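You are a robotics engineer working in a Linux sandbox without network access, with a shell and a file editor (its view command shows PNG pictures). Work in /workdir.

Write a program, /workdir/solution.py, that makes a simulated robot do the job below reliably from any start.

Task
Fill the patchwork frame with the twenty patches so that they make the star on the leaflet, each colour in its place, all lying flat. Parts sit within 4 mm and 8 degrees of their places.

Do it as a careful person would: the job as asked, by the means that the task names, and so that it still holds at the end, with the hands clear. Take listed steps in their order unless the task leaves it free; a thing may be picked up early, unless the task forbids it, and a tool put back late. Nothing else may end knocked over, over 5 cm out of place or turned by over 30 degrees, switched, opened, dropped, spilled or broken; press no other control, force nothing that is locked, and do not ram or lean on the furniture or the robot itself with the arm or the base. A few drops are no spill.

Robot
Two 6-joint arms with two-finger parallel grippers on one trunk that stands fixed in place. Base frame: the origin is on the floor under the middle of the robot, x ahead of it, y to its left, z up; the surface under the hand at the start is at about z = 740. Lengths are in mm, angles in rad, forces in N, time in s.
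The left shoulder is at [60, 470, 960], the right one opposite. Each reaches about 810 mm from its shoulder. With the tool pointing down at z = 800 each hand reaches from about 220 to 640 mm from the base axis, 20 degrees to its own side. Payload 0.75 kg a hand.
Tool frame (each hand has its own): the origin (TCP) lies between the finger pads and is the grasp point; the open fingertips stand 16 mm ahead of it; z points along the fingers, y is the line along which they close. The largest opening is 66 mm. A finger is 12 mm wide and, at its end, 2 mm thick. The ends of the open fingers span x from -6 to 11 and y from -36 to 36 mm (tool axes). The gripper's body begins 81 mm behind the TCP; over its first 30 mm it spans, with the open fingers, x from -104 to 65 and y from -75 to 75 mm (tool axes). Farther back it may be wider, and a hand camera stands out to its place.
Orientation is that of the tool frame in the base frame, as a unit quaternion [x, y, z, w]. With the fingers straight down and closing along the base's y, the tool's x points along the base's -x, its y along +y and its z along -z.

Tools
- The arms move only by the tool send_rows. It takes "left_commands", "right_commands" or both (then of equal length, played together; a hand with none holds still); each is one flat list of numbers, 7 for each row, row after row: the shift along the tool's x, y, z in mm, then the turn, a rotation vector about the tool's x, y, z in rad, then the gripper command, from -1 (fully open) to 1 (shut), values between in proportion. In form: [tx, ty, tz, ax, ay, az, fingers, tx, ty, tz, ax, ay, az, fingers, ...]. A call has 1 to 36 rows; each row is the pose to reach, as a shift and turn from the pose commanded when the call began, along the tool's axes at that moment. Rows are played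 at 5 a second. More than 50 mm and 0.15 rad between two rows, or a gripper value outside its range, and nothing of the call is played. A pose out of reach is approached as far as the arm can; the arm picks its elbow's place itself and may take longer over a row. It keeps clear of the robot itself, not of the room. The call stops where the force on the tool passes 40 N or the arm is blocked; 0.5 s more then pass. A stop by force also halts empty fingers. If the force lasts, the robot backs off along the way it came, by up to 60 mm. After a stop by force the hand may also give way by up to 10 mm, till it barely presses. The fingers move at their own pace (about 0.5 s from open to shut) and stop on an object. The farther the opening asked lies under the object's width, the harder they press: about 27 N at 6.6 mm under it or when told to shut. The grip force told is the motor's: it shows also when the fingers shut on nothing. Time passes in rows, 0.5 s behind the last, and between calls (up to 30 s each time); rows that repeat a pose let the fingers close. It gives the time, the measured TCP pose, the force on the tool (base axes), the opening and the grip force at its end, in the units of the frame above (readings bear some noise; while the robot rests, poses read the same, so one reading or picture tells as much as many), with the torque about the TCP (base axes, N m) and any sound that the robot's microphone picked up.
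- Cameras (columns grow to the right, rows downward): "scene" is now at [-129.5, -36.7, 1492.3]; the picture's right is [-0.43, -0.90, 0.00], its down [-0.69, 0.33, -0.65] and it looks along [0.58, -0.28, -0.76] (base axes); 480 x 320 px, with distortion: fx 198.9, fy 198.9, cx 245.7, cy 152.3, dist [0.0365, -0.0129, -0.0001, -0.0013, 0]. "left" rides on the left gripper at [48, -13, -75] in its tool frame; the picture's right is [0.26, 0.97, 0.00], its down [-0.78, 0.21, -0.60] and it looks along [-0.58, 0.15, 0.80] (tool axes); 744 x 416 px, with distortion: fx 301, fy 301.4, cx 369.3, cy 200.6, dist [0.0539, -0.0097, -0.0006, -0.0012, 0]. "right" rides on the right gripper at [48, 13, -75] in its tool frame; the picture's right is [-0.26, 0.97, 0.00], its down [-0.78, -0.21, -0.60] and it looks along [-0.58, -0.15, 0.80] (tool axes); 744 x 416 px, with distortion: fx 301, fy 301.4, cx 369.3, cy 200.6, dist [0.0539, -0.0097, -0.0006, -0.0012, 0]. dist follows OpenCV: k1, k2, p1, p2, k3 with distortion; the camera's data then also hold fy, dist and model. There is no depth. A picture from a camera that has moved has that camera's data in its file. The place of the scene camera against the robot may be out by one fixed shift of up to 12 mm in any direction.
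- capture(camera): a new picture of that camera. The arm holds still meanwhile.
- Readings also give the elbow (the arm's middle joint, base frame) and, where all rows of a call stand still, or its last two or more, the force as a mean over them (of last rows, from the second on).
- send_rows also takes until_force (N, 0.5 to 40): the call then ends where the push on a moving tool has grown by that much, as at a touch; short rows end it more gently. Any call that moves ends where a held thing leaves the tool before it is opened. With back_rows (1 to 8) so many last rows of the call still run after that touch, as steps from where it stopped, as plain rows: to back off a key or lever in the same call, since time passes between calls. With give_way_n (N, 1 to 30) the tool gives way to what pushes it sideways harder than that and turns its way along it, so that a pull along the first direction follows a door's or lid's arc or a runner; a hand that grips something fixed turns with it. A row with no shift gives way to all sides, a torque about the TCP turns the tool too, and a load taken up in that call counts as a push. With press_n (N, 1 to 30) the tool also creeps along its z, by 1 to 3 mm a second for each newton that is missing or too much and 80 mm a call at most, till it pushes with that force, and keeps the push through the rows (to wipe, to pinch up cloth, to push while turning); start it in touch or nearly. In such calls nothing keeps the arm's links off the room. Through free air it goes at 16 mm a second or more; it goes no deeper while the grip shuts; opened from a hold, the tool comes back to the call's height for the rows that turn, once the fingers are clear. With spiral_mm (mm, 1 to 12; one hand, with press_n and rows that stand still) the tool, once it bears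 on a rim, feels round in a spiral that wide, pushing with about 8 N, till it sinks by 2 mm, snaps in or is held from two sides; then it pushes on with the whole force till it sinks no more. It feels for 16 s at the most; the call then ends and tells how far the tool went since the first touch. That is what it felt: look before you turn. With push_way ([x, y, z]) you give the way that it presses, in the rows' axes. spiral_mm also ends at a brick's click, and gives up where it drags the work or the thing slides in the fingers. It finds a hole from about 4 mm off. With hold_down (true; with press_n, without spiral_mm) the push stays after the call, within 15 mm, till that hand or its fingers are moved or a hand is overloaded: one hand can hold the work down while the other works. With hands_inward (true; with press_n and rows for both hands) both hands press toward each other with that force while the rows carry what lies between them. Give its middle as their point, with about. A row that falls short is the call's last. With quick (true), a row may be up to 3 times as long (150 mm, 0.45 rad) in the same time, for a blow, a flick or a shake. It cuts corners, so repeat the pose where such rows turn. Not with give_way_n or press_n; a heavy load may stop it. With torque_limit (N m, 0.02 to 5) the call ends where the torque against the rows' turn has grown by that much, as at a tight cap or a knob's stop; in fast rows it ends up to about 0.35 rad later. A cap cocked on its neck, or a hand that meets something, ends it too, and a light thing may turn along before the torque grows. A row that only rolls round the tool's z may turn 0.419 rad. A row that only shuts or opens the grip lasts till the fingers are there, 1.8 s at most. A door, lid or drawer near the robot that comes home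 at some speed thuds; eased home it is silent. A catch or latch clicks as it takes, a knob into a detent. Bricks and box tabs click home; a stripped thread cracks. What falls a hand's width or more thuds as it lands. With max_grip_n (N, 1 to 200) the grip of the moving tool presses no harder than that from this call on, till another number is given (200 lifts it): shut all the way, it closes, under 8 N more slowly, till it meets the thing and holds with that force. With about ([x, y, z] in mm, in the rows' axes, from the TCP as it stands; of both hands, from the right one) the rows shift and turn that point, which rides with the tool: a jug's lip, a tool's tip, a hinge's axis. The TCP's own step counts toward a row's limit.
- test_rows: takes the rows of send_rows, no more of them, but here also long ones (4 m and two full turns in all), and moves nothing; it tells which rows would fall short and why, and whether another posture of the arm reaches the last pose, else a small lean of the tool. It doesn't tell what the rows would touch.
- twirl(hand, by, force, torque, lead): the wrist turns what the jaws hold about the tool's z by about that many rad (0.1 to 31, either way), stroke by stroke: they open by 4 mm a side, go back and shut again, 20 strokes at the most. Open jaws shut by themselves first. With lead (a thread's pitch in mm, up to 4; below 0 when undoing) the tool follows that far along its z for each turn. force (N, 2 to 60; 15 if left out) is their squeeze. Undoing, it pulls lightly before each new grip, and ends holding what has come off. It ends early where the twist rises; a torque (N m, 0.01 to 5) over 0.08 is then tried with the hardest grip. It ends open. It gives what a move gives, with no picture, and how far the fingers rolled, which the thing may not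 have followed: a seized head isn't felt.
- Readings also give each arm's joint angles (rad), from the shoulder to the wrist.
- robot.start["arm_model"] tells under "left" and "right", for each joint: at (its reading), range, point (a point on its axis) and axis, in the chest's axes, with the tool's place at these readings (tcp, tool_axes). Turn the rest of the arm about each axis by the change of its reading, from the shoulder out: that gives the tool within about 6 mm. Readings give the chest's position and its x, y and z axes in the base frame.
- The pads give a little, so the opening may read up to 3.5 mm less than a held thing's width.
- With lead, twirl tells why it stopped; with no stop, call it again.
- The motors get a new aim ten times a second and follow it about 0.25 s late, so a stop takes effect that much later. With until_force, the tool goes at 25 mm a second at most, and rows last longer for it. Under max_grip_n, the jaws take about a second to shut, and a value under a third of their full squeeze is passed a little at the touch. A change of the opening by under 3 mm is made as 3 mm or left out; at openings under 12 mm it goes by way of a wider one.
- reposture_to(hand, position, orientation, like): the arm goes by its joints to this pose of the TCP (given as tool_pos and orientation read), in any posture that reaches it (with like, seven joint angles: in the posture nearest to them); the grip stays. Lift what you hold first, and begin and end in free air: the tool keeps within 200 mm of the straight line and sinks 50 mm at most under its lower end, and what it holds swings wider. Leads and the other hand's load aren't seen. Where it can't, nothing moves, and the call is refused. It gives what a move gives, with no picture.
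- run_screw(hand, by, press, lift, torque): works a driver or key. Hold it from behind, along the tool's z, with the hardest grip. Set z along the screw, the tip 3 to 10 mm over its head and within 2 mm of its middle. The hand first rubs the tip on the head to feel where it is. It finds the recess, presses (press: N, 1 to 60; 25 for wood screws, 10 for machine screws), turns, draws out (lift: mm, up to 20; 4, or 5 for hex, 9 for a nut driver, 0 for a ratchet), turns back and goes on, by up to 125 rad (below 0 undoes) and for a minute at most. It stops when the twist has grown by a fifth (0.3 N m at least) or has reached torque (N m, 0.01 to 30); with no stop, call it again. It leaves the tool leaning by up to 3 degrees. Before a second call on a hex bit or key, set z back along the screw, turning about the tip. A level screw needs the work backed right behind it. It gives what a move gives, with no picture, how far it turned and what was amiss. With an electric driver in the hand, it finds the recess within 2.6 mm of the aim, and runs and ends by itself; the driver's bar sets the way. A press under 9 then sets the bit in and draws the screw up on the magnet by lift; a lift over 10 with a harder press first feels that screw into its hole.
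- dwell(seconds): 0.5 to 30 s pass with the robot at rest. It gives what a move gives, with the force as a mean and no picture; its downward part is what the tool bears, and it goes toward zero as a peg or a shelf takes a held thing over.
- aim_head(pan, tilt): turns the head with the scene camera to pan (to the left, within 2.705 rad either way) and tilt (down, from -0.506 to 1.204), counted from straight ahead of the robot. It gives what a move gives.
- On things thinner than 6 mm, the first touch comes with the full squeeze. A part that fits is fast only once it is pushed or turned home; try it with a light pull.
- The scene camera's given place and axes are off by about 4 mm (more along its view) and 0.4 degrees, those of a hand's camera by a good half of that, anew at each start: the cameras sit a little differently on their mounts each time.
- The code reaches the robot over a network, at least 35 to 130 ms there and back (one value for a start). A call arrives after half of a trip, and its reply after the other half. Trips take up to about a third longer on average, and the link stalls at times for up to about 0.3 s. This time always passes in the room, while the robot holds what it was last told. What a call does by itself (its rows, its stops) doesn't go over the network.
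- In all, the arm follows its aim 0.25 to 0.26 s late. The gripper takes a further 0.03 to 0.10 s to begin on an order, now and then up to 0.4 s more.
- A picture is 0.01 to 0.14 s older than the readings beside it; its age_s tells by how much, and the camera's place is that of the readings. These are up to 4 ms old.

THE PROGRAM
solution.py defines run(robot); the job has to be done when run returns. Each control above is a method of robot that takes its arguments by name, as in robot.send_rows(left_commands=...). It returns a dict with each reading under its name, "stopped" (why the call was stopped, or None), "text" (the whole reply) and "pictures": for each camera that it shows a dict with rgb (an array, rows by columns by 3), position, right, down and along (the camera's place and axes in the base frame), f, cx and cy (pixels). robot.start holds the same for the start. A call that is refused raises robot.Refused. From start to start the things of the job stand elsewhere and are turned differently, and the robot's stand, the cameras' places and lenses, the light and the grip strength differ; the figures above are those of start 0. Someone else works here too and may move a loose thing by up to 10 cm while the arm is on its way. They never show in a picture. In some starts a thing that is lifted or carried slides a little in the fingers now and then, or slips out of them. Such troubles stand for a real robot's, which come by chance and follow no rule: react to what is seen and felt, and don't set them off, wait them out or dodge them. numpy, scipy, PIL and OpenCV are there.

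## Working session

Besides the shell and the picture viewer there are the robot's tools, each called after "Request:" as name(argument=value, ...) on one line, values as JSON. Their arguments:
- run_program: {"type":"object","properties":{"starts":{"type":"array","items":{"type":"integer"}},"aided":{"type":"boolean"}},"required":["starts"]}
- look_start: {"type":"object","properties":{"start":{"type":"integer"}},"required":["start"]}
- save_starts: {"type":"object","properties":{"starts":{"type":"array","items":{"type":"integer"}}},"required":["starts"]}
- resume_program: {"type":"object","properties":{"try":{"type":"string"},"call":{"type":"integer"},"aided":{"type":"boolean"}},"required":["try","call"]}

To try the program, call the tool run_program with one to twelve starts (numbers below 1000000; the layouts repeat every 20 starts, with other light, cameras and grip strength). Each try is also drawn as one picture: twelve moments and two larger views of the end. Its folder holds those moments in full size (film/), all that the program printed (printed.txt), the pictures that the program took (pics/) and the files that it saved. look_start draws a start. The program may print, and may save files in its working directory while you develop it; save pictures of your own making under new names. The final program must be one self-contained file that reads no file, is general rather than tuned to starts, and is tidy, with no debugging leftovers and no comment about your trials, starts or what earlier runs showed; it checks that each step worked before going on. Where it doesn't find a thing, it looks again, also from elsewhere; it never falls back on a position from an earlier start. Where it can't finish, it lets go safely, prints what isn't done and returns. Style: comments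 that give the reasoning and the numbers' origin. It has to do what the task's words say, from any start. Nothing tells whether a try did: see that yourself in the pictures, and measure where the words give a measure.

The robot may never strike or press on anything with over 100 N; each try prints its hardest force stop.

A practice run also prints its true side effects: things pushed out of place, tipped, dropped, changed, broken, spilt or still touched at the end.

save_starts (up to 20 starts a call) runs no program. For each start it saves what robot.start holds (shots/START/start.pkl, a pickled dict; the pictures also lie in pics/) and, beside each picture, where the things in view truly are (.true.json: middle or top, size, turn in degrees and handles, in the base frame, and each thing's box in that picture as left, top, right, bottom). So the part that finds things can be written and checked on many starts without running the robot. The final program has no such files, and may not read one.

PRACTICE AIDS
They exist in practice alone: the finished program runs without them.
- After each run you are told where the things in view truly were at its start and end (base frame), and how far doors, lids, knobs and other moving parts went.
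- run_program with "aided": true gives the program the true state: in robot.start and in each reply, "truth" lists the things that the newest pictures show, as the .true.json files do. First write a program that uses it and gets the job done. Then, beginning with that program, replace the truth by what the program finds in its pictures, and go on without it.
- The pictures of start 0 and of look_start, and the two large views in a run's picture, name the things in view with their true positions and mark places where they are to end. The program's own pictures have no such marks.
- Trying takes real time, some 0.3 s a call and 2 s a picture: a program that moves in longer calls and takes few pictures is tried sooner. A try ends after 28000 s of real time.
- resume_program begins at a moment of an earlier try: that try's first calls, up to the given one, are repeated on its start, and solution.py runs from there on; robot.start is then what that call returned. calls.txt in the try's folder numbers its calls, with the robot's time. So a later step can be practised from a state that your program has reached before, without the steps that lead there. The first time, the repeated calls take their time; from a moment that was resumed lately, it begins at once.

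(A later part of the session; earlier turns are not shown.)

```bash
cd /workdir && sed -n 1,330p src/f_job.py
```

```text
# ----------------------------------------------------------------------------
# The job
# ----------------------------------------------------------------------------

# The knob is 13 mm wide: this leaves 5 mm on each side, and 4 mm to the next knobs in the star.
OPENING = 23.0
# How far a thing may be from where it is expected: x, y, z (mm) and the turns about them (rad).
ROUGHLY = np.array([8, 8, 8, 0.04, 0.04, 0.15])
ASKEW = np.array([6, 6, 8, 0.15, 0.15, 0.15])
LYING = np.array([5, 5, 1.0, 0.01, 0.01, 0.12])
SEATED = np.array([1.5, 1.5, 0.5, 0.005, 0.005, 0.04])
GRIPPED = np.array([3, 3, 1.0, 0.015, 0.015, 0.1])
FRAME_UNSEEN = np.array([20, 20, 20, 0.08, 0.08, 0.08])
FRAME_KNOWN = np.array([2, 2, 0.7, 0.003, 0.003, 0.012])


def lies_in(patch, place, period=2 * np.pi):
    """Is the patch so near a place in the frame that it can be slid there?"""
    return patch.flat and patch.distance(place) < 7 and abs(wrap(yaw_of(patch.place) - yaw_of(place), period)) < 0.25


class Setback(Exception):
    """A step did not work out; the job goes on from what is seen then."""


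class FrameMoved(Setback):
    """The frame has to be found again."""


class Impossible(Exception):
    """The job cannot be finished."""


class Job:
    def __init__(self, robot):
        self.robot = robot
        self.hands = [Hand(robot, side) for side in ("right", "left")]
        self.hand = self.hands[0]
        self.cells, self.patches = star(), []
        self.frame = self.table = None
        self.floor = FLOOR_Z
        self.held = self.in_hand = self.picked_from = None
        self.failed_yaws = {kind: [] for kind in KINDS}
        self.touch_ups = 0

    def use(self, hand):
        """Only one arm is over the table at a time."""
        if hand is not self.hand:
            self.hand.park()
        self.hand, hand.parked = hand, False

    def view_from(self, hand, stand):
        self.use(hand)
        hand.travel(stand, opening=FULL_OPENING)
        return hand.look()

    # -- Getting to know the table and the arms --------------------------------

    def overview(self):
        """The scene camera's picture and the frame in it, with both arms out of the way."""
        for hand in self.hands:
            hand.park()
        for pan in (None, -0.2, -0.7, 0.3):
            if pan is not None:
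                self.robot.aim_head(pan=pan, tilt=0.9)
            picture = Picture(self.robot.capture(camera="scene")["pictures"]["scene"])
            ahead = np.array([450.0, -100.0])     # the middle of what the two arms reach
            picture.balance(picture.table_white(ahead, 400))
            frame, score = search_frame(picture, ahead, 350)
            if score > 0.2:
                return picture, frame
        raise Impossible("the frame is not in sight")

    def take_table(self, picture, frame):
        self.table = Table(picture, frame)
        for hand in self.hands:
            hand.table = self.table

    def locate_frame(self, picture):
        """Search the picture for the frame, keeping to the same side as its far one. It may
        have been moved by 100 mm."""
        place, score = search_frame(picture, self.frame[:2, 3], 130)
        place = flat_pose(*place[:3, 3], yaw_of(self.frame) + wrap(yaw_of(place) - yaw_of(self.frame), np.pi / 2))
        solids = [(solid, place @ inverse(self.frame) @ at) for solid, at in solids_of(self.in_frame())]
        fit = fit_frame(picture, place, FRAME_UNSEEN, (24, 14, 8, 4, 3), solids)
        if solids:
            # Patches hide most of the lines that tell its tilt, but by then that is known.
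            fit = fit_frame(picture, levelled(fit.place, self.floor), FRAME_KNOWN, (8, 5, 3), solids)
        level_sure = np.diag(fit.covariance)[3:].max() < 0.015 ** 2
        return fit if score > 0.3 and fit.share > 0.5 and fit.hits > (50 if solids else 80) and level_sure else None

    def detect(self, picture, kind, around=None, radius=240, flat=True):
        """Fits for the patches of a kind that show clearly and aren't known yet."""
        middle, found = (picture.place if around is None else around)[:2, 3], []
        known = [patch.place for patch in self.patches if patch.kind is kind]
        sigma, reaches = (ROUGHLY, (8, 5, 3)) if flat else (ASKEW, (12, 8, 5, 4, 3))
        for guesses in search_patches(picture, kind, middle, radius, known, flat):
            fit = max((fit_patch(picture, kind, guess, sigma, reaches, self.solids_near(guess, beyond=15))
                       for guess in guesses), key=Fit.merit)
            new = not any(patch.kind is kind and patch.clashes(Patch(kind, fit.place, flat)) for patch in self.patches)
            if new and is_sure(kind, fit) and self.table.room(fit.place[:3, 3]) > -40:
                found.append(fit)
        return sorted(found, key=Fit.merit, reverse=True)

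    def sightings(self, hand, picture):
        return [Sighting(hand, picture, fit, kind) for kind in KINDS for fit in self.detect(picture, kind)]

    def table_points(self, around, radius):
        """Points of the table to be looked at, one every 25 mm."""
        points = ground_grid((230, 740), (-650, 450), 25, TRAY_Z + THICK).reshape(-1, 3)
        near = np.linalg.norm(points[:, :2] - around[:2, 3], axis=1) < radius
        return points[near & (self.table.room(points) > -20)]

    def survey(self):
        """The hands are up to 25 mm and 6 degrees from where they are read, almost wholly through
        constant offsets in the joints. Looking at the frame and the patches from many postures
        gives those offsets and the places of all the things at once."""
        scene, rough = self.overview()
        self.take_table(scene, rough)
        of_patches = []
        for _ in range(3):
            self.frame, of_frame = rough, []
            for hand in self.hands:
                for stand in hand.calibration_views(rough, 8):
                    picture = self.view_from(hand, stand)
                    fit = self.locate_frame(picture)
                    of_frame += [Sighting(hand, picture, fit)] if fit else []
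                    of_patches += self.sightings(hand, picture)
            # The views only count if the frame has stayed where it was.
            scene, rough = self.overview()
            if len(of_frame) >= 4 and np.abs(difference(self.frame, rough) * [1, 1, 1, 0, 0, 100]).max() < 8:
                break
        else:
            raise Impossible("the hand cameras don't get a steady view of the frame")
        points = self.table_points(rough, 600)
        points = points[self.table.tray_depth(points) > -60] if len(self.table.trays) == 2 else points
        for hand in self.hands:
            for stand in hand.covering_views(points[(points[:, 1] - rough[1, 3]) * hand.shoulder[1] > 0], 300, 9):
                of_patches += self.sightings(hand, self.view_from(hand, stand))
        calibrate(self.hands, [of_frame], [FLOOR_Z])
        for _ in range(2):
            groups = group_sightings(of_patches)
            frame, *places = calibrate(self.hands, [of_frame] + groups, [FLOOR_Z] + [TRAY_Z] * len(groups))
        self.frame, self.floor = frame, frame[2, 3]
        for hand in self.hands:
            hand.calibrated = True
        # The scene camera may be out by a fixed shift, which the frame gives away.
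        scene.place[:2, 3] += (self.frame - rough)[:2, 3]
        self.take_table(scene, self.frame)
        for group, place in sorted(zip(groups, places), key=lambda entry: -len(entry[0])):
            kind = group[0].kind
            if sum(patch.kind is kind for patch in self.patches) < sum(cell.kind is kind for cell in self.cells):
                self.note(Patch(kind, self.resting(place)))
            else:
                self.table.keep_off(place)

    # -- Keeping track of things -----------------------------------------------

    def frame_distance(self, place):
        """How far a place is from the frame's middle, along the frame's sides."""
        return np.abs((inverse(self.frame) @ place)[:2, 3]).max()

    def in_frame(self):
        return [patch for patch in self.patches if self.frame_distance(patch.place) < INNER and patch is not self.held]

    def resting(self, place):
        """The pose of a patch that lies flat there."""
        inside = self.frame_distance(place) < INNER
        return levelled(place, self.frame[2, 3] if inside else self.table.level(place[:3, 3]))

    def solids_near(self, place, beyond):
        near = [patch for patch in self.patches if beyond < patch.distance(place) < 75]
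        return solids_of(near) + (rim_solids(self.frame) if self.frame_distance(place) < 130 else [])

    def note(self, patch):
        """Enter a patch that was seen, in place of any that was thought to lie there."""
        self.patches = [other for other in self.patches if not other.clashes(patch)] + [patch]
        self.table.make_room(patch.place)

    def refit(self, picture, patch, sigma, spread=np.inf):
        resting = patch.flat and patch is not self.held
        prior = self.resting(patch.place) if resting else patch.place
        solids = [entry for entry in self.solids_near(prior, beyond=-1) if entry[1] is not patch.place]
        fit = track_patch(picture, patch.kind, prior, sigma, solids)
        if patch is self.held and fit.share < 0.8:
            # It may hang 3 to 5 mm lower. The camera looks nearly that way, so only a much better fit tells.
            lower = track_patch(picture, patch.kind, raised(prior, -4), sigma, solids)
            fit = lower if lower.merit() > 2.5 * fit.merit() else fit
        sure = is_sure(patch.kind, fit, patch is self.held) and fit.spread() < spread
        if sure:
            patch.place = fit.place
        return sure

    def confirm(self, picture, patch):
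        """Measure a patch that lies under the hand. If it doesn't lie as expected, look for it."""
        if self.refit(picture, patch, LYING if patch.flat else ASKEW):
            return
        self.patches.remove(patch)
        for flat in (True, False):
            for fit in self.detect(picture, patch.kind, patch.place, 30, flat):
                found = Patch(patch.kind, fit.place, flat)
                if self.refit(picture, found, LYING if flat else ASKEW):
                    self.note(found)
                    raise Setback(f"a {patch.kind.name} patch has shifted")
        self.hunt_near(patch)
        raise Setback(f"a {patch.kind.name} patch is not where it was")

    def lose(self, patch):
        self.patches.remove(patch)
        self.hunt_near(patch)

    def hunt_near(self, patch):
        """Someone may have moved it by 100 mm, or it has fallen within that distance."""
        self.hunt(patch.kind, patch.place, (50, 140))

    def hunt(self, kind, around, radii):
        """Look for a patch that is missing, in widening circles, till one turns up. If none lies
        flat, go through the pictures again for one that lies askew."""
        pictures = []
        for radius in radii:
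            points = self.table_points(around, radius)
            for hand in sorted(self.hands, key=lambda hand: np.linalg.norm(hand.shoulder - around[:3, 3])):
                for stand in hand.covering_views(points, 230 + radius / 3, 2 + radius // 40):
                    pictures.append(self.view_from(hand, stand))
                    if fits := self.detect(pictures[-1], kind):
                        self.note(Patch(kind, self.resting(fits[0].place)))
                        return True
        fits = [fit for picture in pictures for fit in self.detect(picture, kind, flat=False)]
        if fits:
            self.note(Patch(kind, max(fits, key=Fit.merit).place, flat=False))
        return bool(fits)

    def move_frame(self, place):
        for patch in self.in_frame():
            patch.place = place @ inverse(self.frame) @ patch.place
        self.frame = place

    def follow_frame(self, picture):
        """Measure the frame, if enough of it shows."""
        solids = solids_of(self.in_frame() + ([self.held] if self.held else []))
        fit = fit_frame(picture, levelled(self.frame, self.floor), FRAME_KNOWN, (8, 5, 3), solids)
        seen = fit.share > 0.4 and fit.hits > 25
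        if seen:
            self.move_frame(fit.place)
        return seen

    def watch_frame(self, picture, around):
        """Follow the frame, and the patches in it near a place. Where they hide too much
        of it, they show in its stead that it hasn't moved."""
        seen = self.follow_frame(picture)
        near = [patch for patch in self.in_frame() if patch.flat and patch.distance(around) < 62]
        if sum(self.refit(picture, patch, SEATED) for patch in near) < 2 and not seen:
            raise FrameMoved("the frame is not where it was")

    def find_frame_again(self):
        for count in (3, 8):
            for hand in self.hands:
                for stand in hand.calibration_views(self.frame, count):
                    fit = self.locate_frame(self.view_from(hand, stand))
                    if fit:
                        return self.move_frame(levelled(fit.place, self.floor))
        raise Impossible("the frame has moved out of the hand cameras' sight")

    # -- Deciding what to do next ------------------------------------------------

    def way_in(self, cell, patches):
        """Where to lower a patch beside those that lie in the frame, and how much play it has there."""
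        to_frame = inverse(self.frame)
        others = [patch.kind.corners(to_frame @ patch.place) for patch in patches
                  if patch.distance(self.frame @ cell.place) < 75]
        return widest_way_in(cell.kind.corners(cell.packed), others)

    def seated(self):
        """The patch in each filled cell. One that crowds an empty cell is to be laid again."""
        seated, empty = {}, list(self.cells)
        for cell, patch in itertools.product(self.cells, self.patches):
            if patch.kind is cell.kind and cell in empty and lies_in(patch, self.frame @ cell.place, cell.kind.period):
                empty.remove(cell)
                if (deviation(cell.kind, patch.place, self.frame @ cell.place) < cell.tolerance()).all():
                    seated[cell] = patch

        def crowding(cell):
            shift, turn = deviation(cell.kind, seated[cell].place, self.frame @ cell.packed)
            # Its corners are some 25 mm from the knob.
            return shift + 25 * turn - cell.touch_ups / 2

        for cell in empty:
            beside = [other for other in seated if np.linalg.norm((other.place - cell.place)[:2, 3]) < 46]
            # 0.8 mm of play is as much as the arm needs; less will do where touching up brings no more.
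            wanted = 0.8 / (1 + sum(other.touch_ups for other in beside) / 3)
            if beside and self.way_in(cell, seated.values())[1] < wanted:
                del seated[max(beside, key=crowding)]
        return seated

    def best_move(self, patch, cells):
        """The cheapest way to one of the cells, straight or by a put-down for a new grip."""
        others = [other for other in self.patches if other is not patch]
        ends = [(self.frame @ cell.packed @ pose(rz(turn)), cell) for cell in cells if cell.kind is patch.kind
                if self.way_in(cell, others)[1] > 0 or patch.distance(self.frame @ cell.place) < 6
                for turn in np.arange(0, 6.2, patch.kind.period)]
        ends = [end for end in ends if lies_in(patch, end[0])] or ends
        finish, moves, failed = np.zeros((1, len(self.hands), *GRIPS.shape[:2])), [], self.failed_yaws[patch.kind]
        if ends:
            places, cells = zip(*ends)
            finish = grip_costs(self.hands, places)
        # One that lies askew is first laid flat somewhere, to be gripped more exactly.
        if ends and patch.flat:
            moves.append(cheapest_move(self.hands, patch, places, cells, finish, failed))
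        if not moves or moves[0].cost > REGRIP_COST + 1:
            spots, free = free_spots(self.table, self.frame, others, patch.kind)
            if free.any():
                through = spot_costs(self.hands, spots, free, finish.min(axis=0))
                # Of spots that are equally good, a near one is better.
                through += np.linalg.norm((spots[free] - patch.place)[:, :2, 3], axis=1)[:, None, None, None] / 1000
                moves.append(cheapest_move(self.hands, patch, spots[free], [None] * free.sum(), through, failed))
        return min(moves, key=lambda move: move.cost, default=None)

    def next_move(self):
        """What lies askew or astray in the frame comes first, then the leaflet's steps in their order."""
        seated = self.seated()
        empty = [cell for cell in self.cells if cell not in seated]
        if not empty:
            return None
        loose = [patch for patch in self.patches if patch not in seated.values()]
        due = ([patch for patch in loose if not patch.flat]
               or [patch for patch in loose if self.frame_distance(patch.place) < OUTER + 10])
        if not due:
            step = next(step for step in STEPS if any(cell.kind in step for cell in empty))
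            kinds = [kind for kind in step if any(cell.kind is kind for cell in empty)]
            due = [patch for patch in loose if patch.kind in kinds]
```

```bash
cd /workdir && sed -n 330,629p src/f_job.py
```

```text
            due = [patch for patch in loose if patch.kind in kinds]
            if not due:
                if not self.hunt(kinds[0], self.frame, (200, 650)):
                    raise Impossible(f"a {kinds[0].name} patch is nowhere to be seen")
                return self.next_move()
        moves = [move for patch in due if (move := self.best_move(patch, empty)) and np.isfinite(move.cost)]
        if not moves:
            raise Impossible(f"a {due[0].kind.name} patch or its cell is out of reach")
        return min(moves, key=lambda move: move.cost)

    # -- Handling ---------------------------------------------------------------

    def take(self, patch, grip):
        """Grip the knob. The arm may arrive 6 mm off, so it first lines up just above the knob."""
        hand = self.hand

        def tool_over(height):
            place = levelled(patch.place, patch.place[2, 3]) if patch.flat else patch.place
            return place @ pose(position=(0, 0, height)) @ grip

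        hand.travel(tool_over(max(CARRY_Z - patch.place[2, 3], 37)), opening=OPENING)
        self.confirm(hand.look(), patch)
        hand.travel(tool_over(TALL - FACE + 3), stride=12)
        hand.settle(tool_over(TALL - FACE + 3), GRIP_POINT, across=1.8, height=3.0)
        hand.settle(tool_over(0), GRIP_POINT, across=1.2, height=1.0)
        hand.fingers(0)
        if not self.has_knob():
            raise Setback("the fingers missed the knob")
        self.held, self.picked_from = patch, tool_over(0) @ inverse(grip)
        self.in_hand = inverse(hand.tool) @ self.picked_from
        # Shutting draws the knob to the middle between the fingers.
        self.in_hand[1, 3] = 0

    def rise(self, height):
        """Straight up, till a patch in the fingers would be at this height."""
        tool = self.hand.tool
        self.hand.travel(raised(tool, height - (tool @ self.in_hand)[2, 3]), stride=12)

    def has_knob(self):
        """The 13 mm knob reads as about 11 between the soft pads."""
        return self.hand.opening == 0 and 8 < self.hand.width < 15

    def watch_held(self, picture, closely=True):
        """Measure how the patch sits in the fingers. Its tilt shows too faintly to be taken over."""
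        self.held.place = expected = self.hand.tool @ self.in_hand
        if not self.has_knob():
            raise Setback("the patch has slipped out of the fingers")
        if not self.refit(picture, self.held, GRIPPED) and closely:
            raise Setback("the patch has slid in the fingers")
        self.in_hand = moved_by(self.in_hand, difference(expected, self.held.place) * [1, 1, 1, 0, 0, 1])

    def tool_for(self, place):
        return place @ inverse(self.in_hand)

    def held_miss(self, place):
        """Where the held patch is against a place, by the readings."""
        return (self.hand.tool @ self.in_hand - place)[:3, 3]

    def in_cell(self, place, shift=(0, 0), height=0.0):
        """A pose in the frame's coordinates, shifted and raised, in the base frame."""
        return levelled(self.frame, self.frame[2, 3]) @ pose(position=(*shift, height)) @ place

    def watch_cell(self, goal):
        """The frame, the neighbours and the held patch, all in one picture."""
        picture = self.hand.look()
        self.held.place = self.hand.tool @ self.in_hand
        self.watch_frame(picture, self.in_cell(goal))
        self.watch_held(picture)

    def insert(self, cell, turn):
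        """Lower the patch where it has most play: the arm comes to rest up to 1 mm off, and the
        gaps of the finished star are no wider than that."""
        hand, goal = self.hand, cell.packed @ pose(rz(turn))
        others = [patch for patch in self.patches if patch is not self.held]
        hand.travel(self.tool_for(self.in_cell(goal, self.way_in(cell, others)[0], CARRY_Z - FLOOR_Z)))
        for _ in range(4):
            hand.travel(self.tool_for(self.in_cell(goal, self.way_in(cell, others)[0], TALL + 1)), stride=10)
            self.watch_cell(goal)
            shift, play = self.way_in(cell, others)
            if play < 0:
                raise Setback("a cell has become too narrow")
            hand.settle(self.tool_for(self.in_cell(goal, shift, FACE + 6)), self.in_hand[:3, 3],
                        across=np.clip(play / 3, 0.6, 1.2), height=3.0)
            # On the rim it would stand 7 mm high, on a neighbour 12.
            if self.lower_to(self.in_cell(goal, shift, 2.5), within=3.3):
                return
        raise Setback("a patch doesn't go into its cell")

    def lower_to(self, place, within):
        """Does the held patch get down to a place? Friction may cut a go short."""
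        for _ in range(3):
            self.hand.nudge(self.tool_for(place), self.in_hand[:3, 3])
            if self.held_miss(place)[2] < within:
                return True
        return False

    def put_down(self, place):
        try:
            self.hand.travel(self.tool_for(levelled(place, CARRY_Z)))
            self.watch_held(self.hand.look(), closely=False)
            self.hand.travel(self.tool_for(raised(place, 2)), stride=12)
            # If it has slid down the fingers unseen, it touches 5 mm early; on another patch, 12.
            if not self.lower_to(place, within=3) and self.held_miss(place)[2] > 8:
                raise Setback("something is in the way of a patch")
        except (Setback, Stopped):
            self.table.keep_off(place)
            raise
        self.let_go()

    def let_go(self):
        """Open, rise, and see where the patch has come to lie."""
        hand, patch = self.hand, self.held
        patch.place, patch.flat = self.resting(hand.tool @ self.in_hand), True
        hand.fingers(OPENING)
        self.held = None
        self.rise(CARRY_Z)
        picture = hand.look()
        if self.frame_distance(patch.place) < INNER:
            self.watch_frame(picture, patch.place)
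        self.confirm(picture, patch)

    def carry_out(self, move):
        hand, patch, cell = move.hand, move.patch, move.cell
        self.use(hand)
        self.failed_yaws[patch.kind].append(yaw_and_lean(move.grip[:3, :3])[0])
        self.take(patch, move.grip)
        if not cell:
            # The corner of a tilted patch may hang down by 20 mm.
            self.rise(CARRY_Z if patch.flat else CARRY_Z + 20)
            self.put_down(move.place)
        else:
            turn = yaw_of(inverse(self.frame @ cell.packed) @ move.place)
            last = len(self.in_frame()) == len(self.cells) - 1
            goal = (cell.place if last else cell.packed) @ pose(rz(turn))
            if lies_in(patch, move.place):
                cell.touch_ups += 1
                self.touch_ups += 1
                self.watch_cell(goal)
            else:
                self.rise(CARRY_Z)
                self.watch_held(hand.look())
                self.insert(cell, turn)
            # It slides to its place just clear of the floor.
            hand.settle(self.tool_for(self.in_cell(goal, height=1.0)), self.in_hand[:3, 3], across=0.7, height=1.5)
            self.let_go()
        self.failed_yaws[patch.kind].clear()

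    def spot_for_held(self):
        """The nearest free spot that the hand reaches with the grip it has."""
        hand, patch = self.hand, self.held
        others = [other for other in self.patches if other is not patch]
        spots, free = free_spots(self.table, self.frame, others, patch.kind)
        tools = self.tool_for(spots[free])
        position, axes = tools[:, :3, 3], tools[:, :3, :3]
        spots = spots[free][hand.within_reach(position, axes, slack=2) & (hand.room(position, axes) > 15)]
        return min(spots, key=lambda spot: patch.distance(spot) + 30 * abs(wrap(yaw_of(spot) - yaw_of(patch.place))),
                   default=self.picked_from)

    def recover(self):
        """After a setback: rise, and put down what is still held or look for what has been lost."""
        hand, patch = self.hand, self.held
        hand.fingers(hand.opening)
        if patch:
            patch.place = hand.tool @ self.in_hand
        if not self.has_knob():
            self.held = None
            hand.fingers(max(OPENING, hand.opening))
        hand.travel(raised(hand.tool, max(0, CARRY_Z + 25 - hand.tool[2, 3])), stride=15)
        if self.held:
            self.put_down(self.spot_for_held())
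        elif patch:
            self.lose(patch)

    def inspect(self):
        """Measure all the patches in the frame afresh, against the rim in the same picture. One view
        is good to 0.5 mm from 190 mm and to 1 mm from 240, so each patch gets the mean of two or
        more, from as near as can be. True if the star is complete."""
        self.touch_ups = 0
        views, eyes = {patch: 0 for patch in self.in_frame() if patch.flat}, []
        for farthest, hand in itertools.product((190, 210, 240), self.hands):
            due = np.array([patch.place[:3, 3] for patch in views if views[patch] < 2])
            for stand in hand.covering_views(due, farthest, 4, eyes) if len(due) else []:
                picture = self.view_from(hand, stand)
                eyes.append(picture.place[:3, 3])
                for patch in views if self.follow_frame(picture) else []:
                    before = patch.place
                    near = np.linalg.norm(before[:3, 3] - eyes[-1]) < farthest + 10
                    # A view that shows only one side of a patch doesn't count.
                    if near and self.refit(picture, patch, 2 * SEATED, spread=1.0):
                        views[patch] += 1
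                        patch.place = moved_by(before, difference(before, patch.place) / views[patch])
        if not any(views.values()):
            raise FrameMoved("the filled frame is not where it was")
        unseen = [patch for patch in views if not views[patch]]
        for patch in unseen:
            self.lose(patch)
        return not unseen and len(self.seated()) == len(self.cells)

    # -- Bringing the frame within reach ------------------------------------------

    def reaches_cells(self, frame):
        """Is there a grip for every cell? A square may be laid at any quarter turn, which only renames its grips."""
        costs = grip_costs(self.hands, [frame @ cell.packed for cell in self.cells])
        return np.isfinite(costs).any(axis=(1, 2, 3)).all()

    def shift_into_reach(self):
        """The shortest shift that brings all the cells within reach, clear of trays and patches."""
        outline = ground_grid((-OUTER, OUTER + 1), (-OUTER, OUTER + 1), OUTER / 4, 0).reshape(-1, 3)
        loose = [patch for patch in self.patches if patch not in self.in_frame()]
        for shift in sorted(ground_grid((-120, 81), (-60, 61), 10, 0).reshape(-1, 3), key=np.linalg.norm)[1:]:
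            goal = pose(position=shift) @ self.frame
            swept = np.vstack([carry(self.frame, outline) + share * shift for share in (0.5, 1)])
            clear = self.table.tray_depth(swept).max() < -3 and all(
                np.abs(carry(inverse(goal), patch.place[:3, 3])[:2]).max() > OUTER + 25 for patch in loose)
            # The soft arm lets the frame lag by up to 10 mm.
            if clear and self.reaches_cells(pose(position=-10 * shift / np.linalg.norm(shift)) @ goal):
                return shift
        raise Impossible("the frame is out of reach and there is no room to shift it")

    def shift_frame(self, shift):
        """Where someone has put the frame out of the arms' reach, draw it back by its rim."""
        # The fingers close across the rim, with their tips 2 mm over the floor.
        rims = [self.frame @ pose(rz(turn)) @ flat_pose((INNER + OUTER) / 2, 0, 0.8 - FACE, 0)
                for turn in np.arange(4) * np.pi / 2]
        rims = [rim for rim in rims if all(patch.distance(rim) > 55 for patch in self.patches)]
        costs = grip_costs(self.hands, rims) + grip_costs(self.hands, pose(position=shift) @ rims) if rims else np.inf
        costs = np.where(np.abs(np.cos(YAWS)) < 0.01, costs, np.inf)
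        if not np.isfinite(costs).any():
            raise Impossible("the frame is out of reach and its rim cannot be gripped")
        rim, hand, lean, yaw = np.unravel_index(costs.argmin(), costs.shape)
        grip, hand = inverse(self.frame) @ rims[rim] @ GRIPS[lean, yaw], self.hands[hand]
        self.use(hand)
        hand.travel(raised(self.frame @ grip, 45), opening=2 * OPENING)
        self.watch_frame(hand.look(), self.frame @ grip)
        target = levelled(self.frame, self.frame[2, 3]) @ grip
        hand.travel(raised(target, 1), stride=12)
        hand.settle(target, GRIP_POINT, across=1.5, height=1.0)
        hand.fingers(0)
        hand.travel(pose(position=shift) @ hand.tool, stride=6)
        hand.fingers(2 * OPENING)
        hand.travel(raised(hand.tool, 45), stride=12)
        self.find_frame_again()

    # -- The whole job --------------------------------------------------------------

    def do(self):
        self.survey()
        trouble, in_a_row = None, 0
        # Twenty patches, a new grip for half of them, and twice as many tries again to spare.
        for _ in range(100):
            try:
                if trouble:
                    self.recover()
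                    if isinstance(trouble, FrameMoved):
                        self.find_frame_again()
                    trouble = None
                if not self.reaches_cells(self.frame):
                    self.shift_frame(self.shift_into_reach())
                # When touch-ups add up, a measurement may be off rather than a patch: look first.
                elif self.touch_ups < 2 and (move := self.next_move()):
                    self.carry_out(move)
                elif self.inspect():
                    return
                in_a_row = 0
            except (Setback, Stopped) as setback:
                trouble, in_a_row = trouble if isinstance(trouble, FrameMoved) else setback, in_a_row + 1
                # By then the grips from all round a patch have been tried.
                if in_a_row == 12:
                    raise Impossible(f"{setback}, and trying again doesn't help") from setback
        raise Impossible("too many tries have failed")

    def stand_down(self):
        """Leave nothing in the fingers and the arms clear of the table."""
        for attempt in range(6):
            with contextlib.suppress(Setback, Stopped):
                if self.held and attempt >= 3:
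                    # No free spot has taken the patch: set it down on whatever is under it.
                    with contextlib.suppress(Stopped):
                        self.lower_to(self.resting(self.hand.tool @ self.in_hand), within=3)
                    self.let_go()
                elif self.held or self.hand.tool[2, 3] < CARRY_Z:
                    self.recover()
                for hand in self.hands:
                    hand.park()
                return

    def missing(self):
        seated = self.seated() if self.patches else {}
        names = [cell.kind.name for cell in self.cells if cell not in seated]
        return ", ".join(f"{names.count(kind.name)} {kind.name}" for kind in KINDS if kind.name in names)


def run(robot):
    job = Job(robot)
    try:
        job.do()
        print("The star is complete.")
    except (Impossible, Stopped) as reason:
        print(f"Not done: {reason}. Patches not in place: {job.missing() or 'unknown'}.")
    job.stand_down()
```

```bash
cd /workdir && cat src/a_arm.py
```

```text
import contextlib
import itertools

import cv2
import numpy as np
from scipy.ndimage import gaussian_filter1d
from scipy.optimize import least_squares
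from scipy.spatial import ConvexHull
from scipy.spatial.distance import pdist
from scipy.spatial.transform import Rotation


# ----------------------------------------------------------------------------
# Geometry
# ----------------------------------------------------------------------------

def turn_about(axis, angle):
    """Rotation matrices about x, y or z (axis 0, 1, 2) for any array of angles."""
    angle = np.asarray(angle, float)
    i, j = (axis + 1) % 3, (axis + 2) % 3
    m = np.zeros(angle.shape + (3, 3))
    m[..., axis, axis] = 1
    m[..., i, i] = m[..., j, j] = np.cos(angle)
    m[..., j, i] = np.sin(angle)
    m[..., i, j] = -np.sin(angle)
    return m


def rz(angle):
    return turn_about(2, angle)


def ry(angle):
    return turn_about(1, angle)


def exp_rot(vector):
    return Rotation.from_rotvec(vector).as_matrix()


def log_rot(matrix):
    return Rotation.from_matrix(matrix).as_rotvec()


def apply(matrix, vector):
    return np.einsum("...ij,...j->...i", matrix, np.asarray(vector, float))


def wrap(angle, period=2 * np.pi):
    return (angle + period / 2) % period - period / 2


def pose(rotation=np.eye(3), position=(0, 0, 0)):
    m = np.eye(4)
    m[:3, :3] = rotation
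    m[:3, 3] = position
    return m


def inverse(m):
    return pose(m[:3, :3].T, -m[:3, :3].T @ m[:3, 3])


def carry(m, points):
    return np.asarray(points, float) @ m[:3, :3].T + m[:3, 3]


def flat_pose(x, y, z, yaw):
    return pose(rz(yaw), (x, y, z))


def levelled(m, z):
    return flat_pose(m[0, 3], m[1, 3], z, yaw_of(m))


def raised(m, by):
    return pose(position=(0, 0, by)) @ m


def yaw_of(m):
    return np.arctan2(m[1, 0] - m[0, 1], m[0, 0] + m[1, 1])


def tool_axes(yaw, lean):
    """Tool pointing down, closing line level. The camera looks towards `yaw`;
    a positive lean swings the fingers towards the camera's side, which puts the
    camera on top."""
    return rz(yaw) @ ry(np.pi + np.asarray(lean, float))


def yaw_and_lean(axes):
    yaw = np.arctan2(-axes[0, 1], axes[1, 1])
    along = rz(-yaw) @ axes[:, 2]
    return yaw, np.arctan2(-along[0], -along[2])


# ----------------------------------------------------------------------------
# One arm: kinematics and motion
# ----------------------------------------------------------------------------

JOINTS = [0, 1, 3, 4, 5, 6]      # the third of the seven listed joints is fixed
FULL_OPENING = 66.0
# Half width of each joint's friction band without load (rad), from steps to and fro.
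FRICTION = np.array([4.5, 2.1, 2.8, 2.5, 2.9, 5.2]) * 1e-3
# Hand cameras in the tool frame, as the robot reports them (position, rotation vector).
MOUNT = {"right": ([47.6, 12.7, -74.8], [-0.447, -0.583, 1.760]),
         "left": ([47.7, -12.4, -74.6], [-0.5445, -0.419, 1.265])}
# Corners of the gripper's bracket, camera housing and finger rail (mm, tool frame).
HAND_OUTLINE = np.array([(x, side * y, z) for side in (-1, 1) for x, y, z in (
    (-104, 25, -92), (-110, 25, -112), (65, 35, -65), (65, 35, -110), (20, 75, -65), (-20, 75, -65),
    (8, 5, 16), (0, 45, -200))], float)
# The trunk's foot, which the robot won't let the hand meet: its front and top (mm), mapped with test_rows.
BODY_FRONT, BODY_TOP = 180.0, 930.0


def droop(q):
    """How far the shoulder and the elbow rest below their aim under the arm's weight (rad):
    it goes with how far the upper arm and the forearm stand out. Their friction grows by half of it."""
    upper, fore = np.sin(q[1]), np.sin(q[1] + q[2])
    return np.array([0, 13.7 * upper + 13.3 * fore, 10 * fore, 0, 0, 0]) * 1e-3


def hand_corners(position, axes):
    return position[..., None, :] + HAND_OUTLINE @ np.swapaxes(axes, -1, -2)


class Stopped(Exception):
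    """A move ended early, on a force or an obstacle."""


class Arm:
    """Joint angles here are in a common sign convention for both arms. `q` is
    what the motors read; the links truly stand at q + offset, on a base that is
    shifted and tilted by `stand`."""

    def __init__(self, robot, side):
        self.robot, self.side = robot, side
        self._take_model(robot.start)
        self.given_mount = pose(exp_rot(MOUNT[side][1]), MOUNT[side][0])
        self.offset, self.stand = np.zeros(6), np.eye(4)
        self.mount = self.given_mount.copy()
        self._read(robot.start)
        self.opening = FULL_OPENING
        self.friction, self.weight = FRICTION.copy(), 1.0
        self.doubt = np.diag(np.r_[np.zeros(6), np.full(6, 1e-3), 0.15] ** 2)
        self._resync()

    def _take_model(self, start):
        """Unwind the given model to its zero pose, where the arm stands straight
        up with axes z, y, y, z, y, z, and read the link lengths off it."""
        model = start["arm_model"][self.side]
        points, axes = np.array(model["point"])[JOINTS], np.array(model["axis"])[JOINTS]
        m, straight, self.sign = np.eye(4), [], np.ones(6)
        for i, angle in enumerate(np.array(model["at"])[JOINTS]):
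            straight.append(carry(m, points[i]))
            self.sign[i] = np.sign((m[:3, :3] @ axes[i])[[2, 1, 1, 2, 1, 2][i]])
            r = exp_rot(-angle * axes[i] / np.linalg.norm(axes[i]))
            m = m @ pose(r, points[i] - r @ points[i])
        self.shoulder = straight[1] + start["chest position"]
        self.upper = (straight[2] - straight[1]) * [1, 0, 1]
        self.fore = straight[4][2] - straight[2][2]
        self.hand = carry(m, model["tcp"])[2] - straight[4][2]
        self.limits = np.sort(np.array(model["range"])[JOINTS] * self.sign[:, None], axis=1)

    def forward(self, q):
        q = np.asarray(q, float)
        upper = rz(q[..., 0]) @ ry(q[..., 1])
        fore = upper @ ry(q[..., 2])
        axes = fore @ rz(q[..., 3]) @ ry(q[..., 4]) @ rz(q[..., 5])
        m = np.zeros(q.shape[:-1] + (4, 4))
        m[..., :3, :3] = axes
        m[..., :3, 3] = (self.shoulder + upper @ self.upper + fore[..., 2] * self.fore
                         + axes[..., 2] * self.hand)
        m[..., 3, 3] = 1
        return m

    def solve(self, position, axes):
        """Elbow-up motor angles for any array of tool poses, and the elbow's bend."""
        position, axes = carry(inverse(self.stand), position), self.stand[:3, :3].T @ axes
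        wrist = position - axes[..., 2] * self.hand - self.shoulder
        out, up = np.hypot(wrist[..., 0], wrist[..., 1]), wrist[..., 2]
        a, b, d = np.linalg.norm(self.upper), self.fore, np.hypot(out, up)
        crank = np.arctan2(self.upper[0], self.upper[2])
        bend = np.arccos(np.clip((d * d - a * a - b * b) / (2 * a * b), -1, 1))
        q1 = np.arctan2(wrist[..., 1], wrist[..., 0])
        q2 = np.arctan2(out, up) - np.arctan2(b * np.sin(bend), a + b * np.cos(bend)) - crank
        q3 = bend + crank
        m = np.swapaxes(rz(q1) @ ry(q2 + q3), -1, -2) @ axes
        q = np.stack([q1, q2, q3, np.arctan2(m[..., 1, 2], m[..., 0, 2]),
                      np.arccos(np.clip(m[..., 2, 2], -1, 1)),
                      np.arctan2(m[..., 2, 1], -m[..., 2, 0])], axis=-1) - self.offset
        return q, bend

    def within_reach(self, position, axes, slack=1.0):
        """3 to 5 degrees inside the limits, to leave room for friction and small corrections,
        with the elbow bent by 20 degrees or more and the wrist off its singular line."""
        q, bend = self.solve(position, axes)
        margin = slack * np.array([0.05, 0.05, 0.05, 0.05, 0.05, 0.1])
        inside = (q > self.limits[:, 0] + margin) & (q < self.limits[:, 1] - margin)
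        return (inside.all(axis=-1) & (bend > 0.25 + 0.13 * slack) & (q[..., 4] > 0.4) & (np.abs(q[..., 3]) < 1.4)
                & (self.body_room(q) > 8 * slack))

    def body_room(self, q):
        """How far the hand stays in front of the trunk's foot; the robot goes by the motor angles."""
        tool = self.forward(q)
        corners = hand_corners(tool[..., :3, 3], tool[..., :3, :3])
        return (corners[..., 0] - BODY_FRONT + 3 * np.maximum(corners[..., 2] - BODY_TOP, 0)).min(axis=-1)

    def jacobian(self, q, point=(0, 0, 0)):
        """Shift of a point of the tool and turn of the tool, per joint."""
        h = 1e-5
        m = self.forward(np.vstack([q, q + h * np.eye(6)]))
        p = m[:, :3, :3] @ np.asarray(point, float) + m[:, :3, 3]
        return np.hstack([p[1:] - p[0], log_rot(m[1:, :3, :3] @ m[0, :3, :3].T)]).T / h

    def match(self, q, tool, turn_sigma):
        """The angles are told to 1 mrad only (0.5 mm at the hand), poses more
        finely: adjust q to a pose that was told."""
        now = self.forward(q)
        weight = 1 / np.array([0.05] * 3 + [turn_sigma] * 3)
        miss = np.r_[tool[:3, 3] - now[:3, 3], log_rot(tool[:3, :3] @ now[:3, :3].T)] * weight
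        j = self.jacobian(q) * weight[:, None]
        return q + np.linalg.solve(j.T @ j + np.eye(6) / 2e-3 ** 2, j.T @ miss)

    def _read(self, reply):
        told = pose(Rotation.from_quat(reply[self.side + "_orientation"]).as_matrix(),
                    reply[self.side + "_tool_pos"])
        q = np.array(reply[self.side + "_joint angles"])[JOINTS] * self.sign
        self.q = self.match(q, told, 1e-3)
        self.width = reply[self.side + "_width"]

    def _resync(self):
        """The robot's commanded pose is not told; after a stop it is about where
        the arm stands."""
        self.commanded = self.q - self.weight * droop(self.q)
        self.doubt[:6], self.doubt[:, :6] = 0, 0
        self.doubt[:6, :6] = np.diag(np.repeat([2, 4e-3], 3) ** 2)

    def tool_at(self, q):
        return self.stand @ self.forward(q + self.offset)

    @property
    def tool(self):
        return self.tool_at(self.q)

    def _play(self, aims, opening=None, **options):
        """Command a list of joint angles, one a row; steps too long for a row are split."""
        self.opening = self.opening if opening is None else opening
        path = [self.commanded]
        for aim in aims:
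            step = inverse(self.forward(path[-1])) @ self.forward(aim)
            parts = max(np.linalg.norm(step[:3, 3]) / 46, np.linalg.norm(log_rot(step[:3, :3])) / 0.14)
            path += list(np.linspace(path[-1], aim, int(parts) + 2)[1:])
        poses, first = self.forward(path), 1
        while first < len(path):
            # Rows are relative to the call's start: keep each call under half a turn.
            origin, rows = inverse(self.forward(self.commanded)), []
            for i in range(first, min(first + 36, len(path))):
                step = origin @ poses[i]
                turn = log_rot(step[:3, :3])
                if rows and np.linalg.norm(turn) > 2.8:
                    break
                rows += [*step[:3, 3], *turn, 1 - 2 * self.opening / FULL_OPENING]
            first += len(rows) // 7
            reply = self.robot.send_rows(**{self.side + "_commands": [float(v) for v in rows]}, **options)
            self._read(reply)
            self.commanded = path[first - 1]
            if reply["stopped"] or any("out of reach" in key for key in reply):
                self._resync()
                raise Stopped(reply["stopped"] or "out of reach")

    def _aim(self, q, way):
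        """What to command for joints that are to stop at q, arriving from the given sides."""
        load = self.weight * droop(q)
        return q - load + way * (self.friction + load / 2)

    def _learn(self, target, way):
        """Where the joints have stopped tells, through a Kalman filter, the error of the pose that
        is taken to be commanded, the friction of each joint and the weight of the arm."""
        tool = self.forward(target)
        lever = np.cross(np.eye(3), tool[:3, 3] - self.shoulder).T
        per_shift = np.linalg.inv(self.jacobian(target))
        per_error = per_shift @ np.block([[np.eye(3), lever], [np.zeros((3, 3)), np.eye(3)]])
        slopes = np.c_[per_error, -np.diag(way), droop(target) * (1 - way / 2)][way != 0]
        # Each move ends off by about 0.6 mm and 1.3 mrad at the tool, and 1.6 mrad in each joint.
        scatter = per_shift[way != 0] * np.repeat([0.6, 1.3e-3], 3)
        spread = slopes @ self.doubt @ slopes.T + scatter @ scatter.T + 1.6e-3 ** 2 * np.eye(len(slopes))
        miss = (self.q - target)[way != 0]
        # A miss beyond five standard deviations means that the hand has touched something.
        if len(miss) and miss @ np.linalg.solve(spread, miss) < 25:
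            gain = self.doubt @ slopes.T @ np.linalg.inv(spread)
            error, friction, weight = np.split(gain @ miss, [6, 12])
            self.doubt -= gain @ slopes @ self.doubt
            self.commanded = self.commanded + per_error @ error
            self.friction += friction
            self.weight += weight[0]

    def drive(self, path, opening=None):
        """Follow motor angles. Each joint is led by its friction; at the end the
        command returns to the middle of the band, so that nothing creeps on."""
        path = np.vstack([self.q, path])
        steps = np.diff(path, axis=0)
        way, aims = np.zeros(6), []
        for target, step in zip(path[1:], steps):
            way = np.where(np.abs(step) > 1e-4, np.sign(step), way)
            aims.append(self._aim(target, way))
        self._play(aims + [aims[-1]] * 2 + [self._aim(path[-1], 0)], opening)
        # Only joints that have gone some way, without turning back, have surely reached the band's edge.
        lately = np.abs(path[-1] - path[max(0, len(path) - 5)])
        self._learn(path[-1], way * (lately > 0.02) * (lately >= 0.8 * np.abs(steps[-4:]).sum(axis=0)))

    def _cylinder(self, tool):
        """Radius and bearing from the shoulder, height, spin of the hand against
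        that bearing, and lean. Paths straight in these never wind the last joint
        past its end."""
        out = tool[:3, 3] - self.shoulder
        bearing = np.arctan2(out[1], out[0])
        yaw, lean = yaw_and_lean(tool[:3, :3])
        roll = self.solve(tool[:3, 3], tool[:3, :3])[0][5] + self.offset[5]
        return np.array([np.hypot(out[0], out[1]), bearing, tool[2, 3],
                         -roll + wrap(yaw - bearing + roll), lean])

    def _from_cylinder(self, c):
        position = np.stack([self.shoulder[0] + c[:, 0] * np.cos(c[:, 1]),
                             self.shoulder[1] + c[:, 0] * np.sin(c[:, 1]), c[:, 2]], axis=1)
        return position, tool_axes(c[:, 1] + c[:, 3], c[:, 4])

    def too_far(self, position, axes):
        """Where a path has to be drawn in towards the shoulder."""
        q, bend = self.solve(position, axes)
        return (bend < 0.27) | (q[:, 1] > self.limits[1, 1] - 0.02)

    def route(self, stops, start=None, stride=36.0):
        """Motor angles along a path through tool poses, at most `stride` mm and
        0.11 rad a row, slower at the end."""
        start = self.tool if start is None else start
        path = []
        for a, b in zip([start] + stops[:-1], stops):
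            ca, cb = self._cylinder(a), self._cylinder(b)
            c = ca + np.linspace(0, 1, 200)[:, None] * (cb - ca)
            for _ in range(60):
                position, axes = self._from_cylinder(c)
                too_far = self.too_far(position, axes)
                if not too_far.any():
                    break
                c[too_far, 0] -= 3
            # The little that yaw and lean do not describe is blended in along the way.
            rest = [log_rot(m[:3, :3] @ r.T) for m, r in ((a, axes[0]), (b, axes[-1]))]
            axes = exp_rot(rest[0] + np.linspace(0, 1, 200)[:, None] * (rest[1] - rest[0])) @ axes
            # A hand that turns near the trunk swings out to pass it.
            room = self.body_room(self.solve(position, axes)[0])
            position[:, 0] += np.maximum(min(room[0], room[-1], 15) - room, 0)
            turns = np.linalg.norm(log_rot(axes[1:] @ np.swapaxes(axes[:-1], 1, 2)), axis=1)
            length = np.r_[0, np.cumsum(np.maximum(
                np.linalg.norm(np.diff(position, axis=0), axis=1) / stride, turns / 0.11))]
            marks = np.linspace(0, length[-1], int(length[-1]) + 2)[1:]
            if b is stops[-1] and length[-1] > 0.3:
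                marks = np.insert(marks, -1, marks[-1] - 0.25 * marks[0])
            picks = np.minimum(np.searchsorted(length, marks - 1e-9), 199)
            path += list(self.solve(position[picks], axes[picks])[0])
        return np.clip(path, self.limits[:, 0] + 0.025, self.limits[:, 1] - 0.025)

    def travel(self, *stops, opening=None, stride=36.0):
        self.drive(self.route(list(stops), stride=stride), opening)

    def nudge(self, target, point, hold_height=False, stride=4.0):
        """Bring a point of the tool to its place at `target` with few joints. The
        shoulder's pitch gives the height and the wrist the rest: the wrist's
        friction band is 1 mm at the fingertips against 3 mm for the big joints,
        and 1 mm sideways costs only a quarter degree of lean."""
        now = self.tool
        miss = np.r_[carry(target, point) - carry(now, point), log_rot(target[:3, :3] @ now[:3, :3].T)]
        j = self.jacobian(self.q + self.offset, point)
        rows, joints = ([0, 1, 5], [3, 4, 5]) if hold_height else ([0, 1, 2, 5], [1, 3, 4, 5])
        step = np.zeros(6)
        step[joints] = np.linalg.solve(j[np.ix_(rows, joints)], miss[rows])
        if np.linalg.norm((miss - j @ step)[3:5]) > 0.017:
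            step = np.linalg.solve(j, miss)
        step[np.abs(step) < [4e-4, 4e-4, 4e-4, 5e-4, 5e-4, 3e-3]] = 0
        count = int(max(np.linalg.norm(miss[:3]) / stride, np.abs(step).max() / 0.06)) + 1
        path = self.q + np.linspace(0, 1, count + 1)[1:, None] * step
        self.drive(np.clip(path, self.limits[:, 0] + 0.015, self.limits[:, 1] - 0.015))

    def settle(self, target, point, across, height):
        """Nudge until the readings put the point within the tolerances. They widen with each
        try: every nudge is a new throw, and the last one should not be a bad one."""
        for ease in np.arange(1, 3, 0.2):
            now = self.tool
            miss = np.abs(carry(target, point) - carry(now, point)) / ease
            twist = abs(log_rot(target[:3, :3] @ now[:3, :3].T)[2]) / ease
            if np.hypot(*miss[:2]) < across and miss[2] < height and twist < 0.02 * across:
                return
            self.nudge(target, point, hold_height=miss[2] < height)

    def fingers(self, opening, rows=3, **options):
        self._play([self.commanded] * rows, opening, **options)
```

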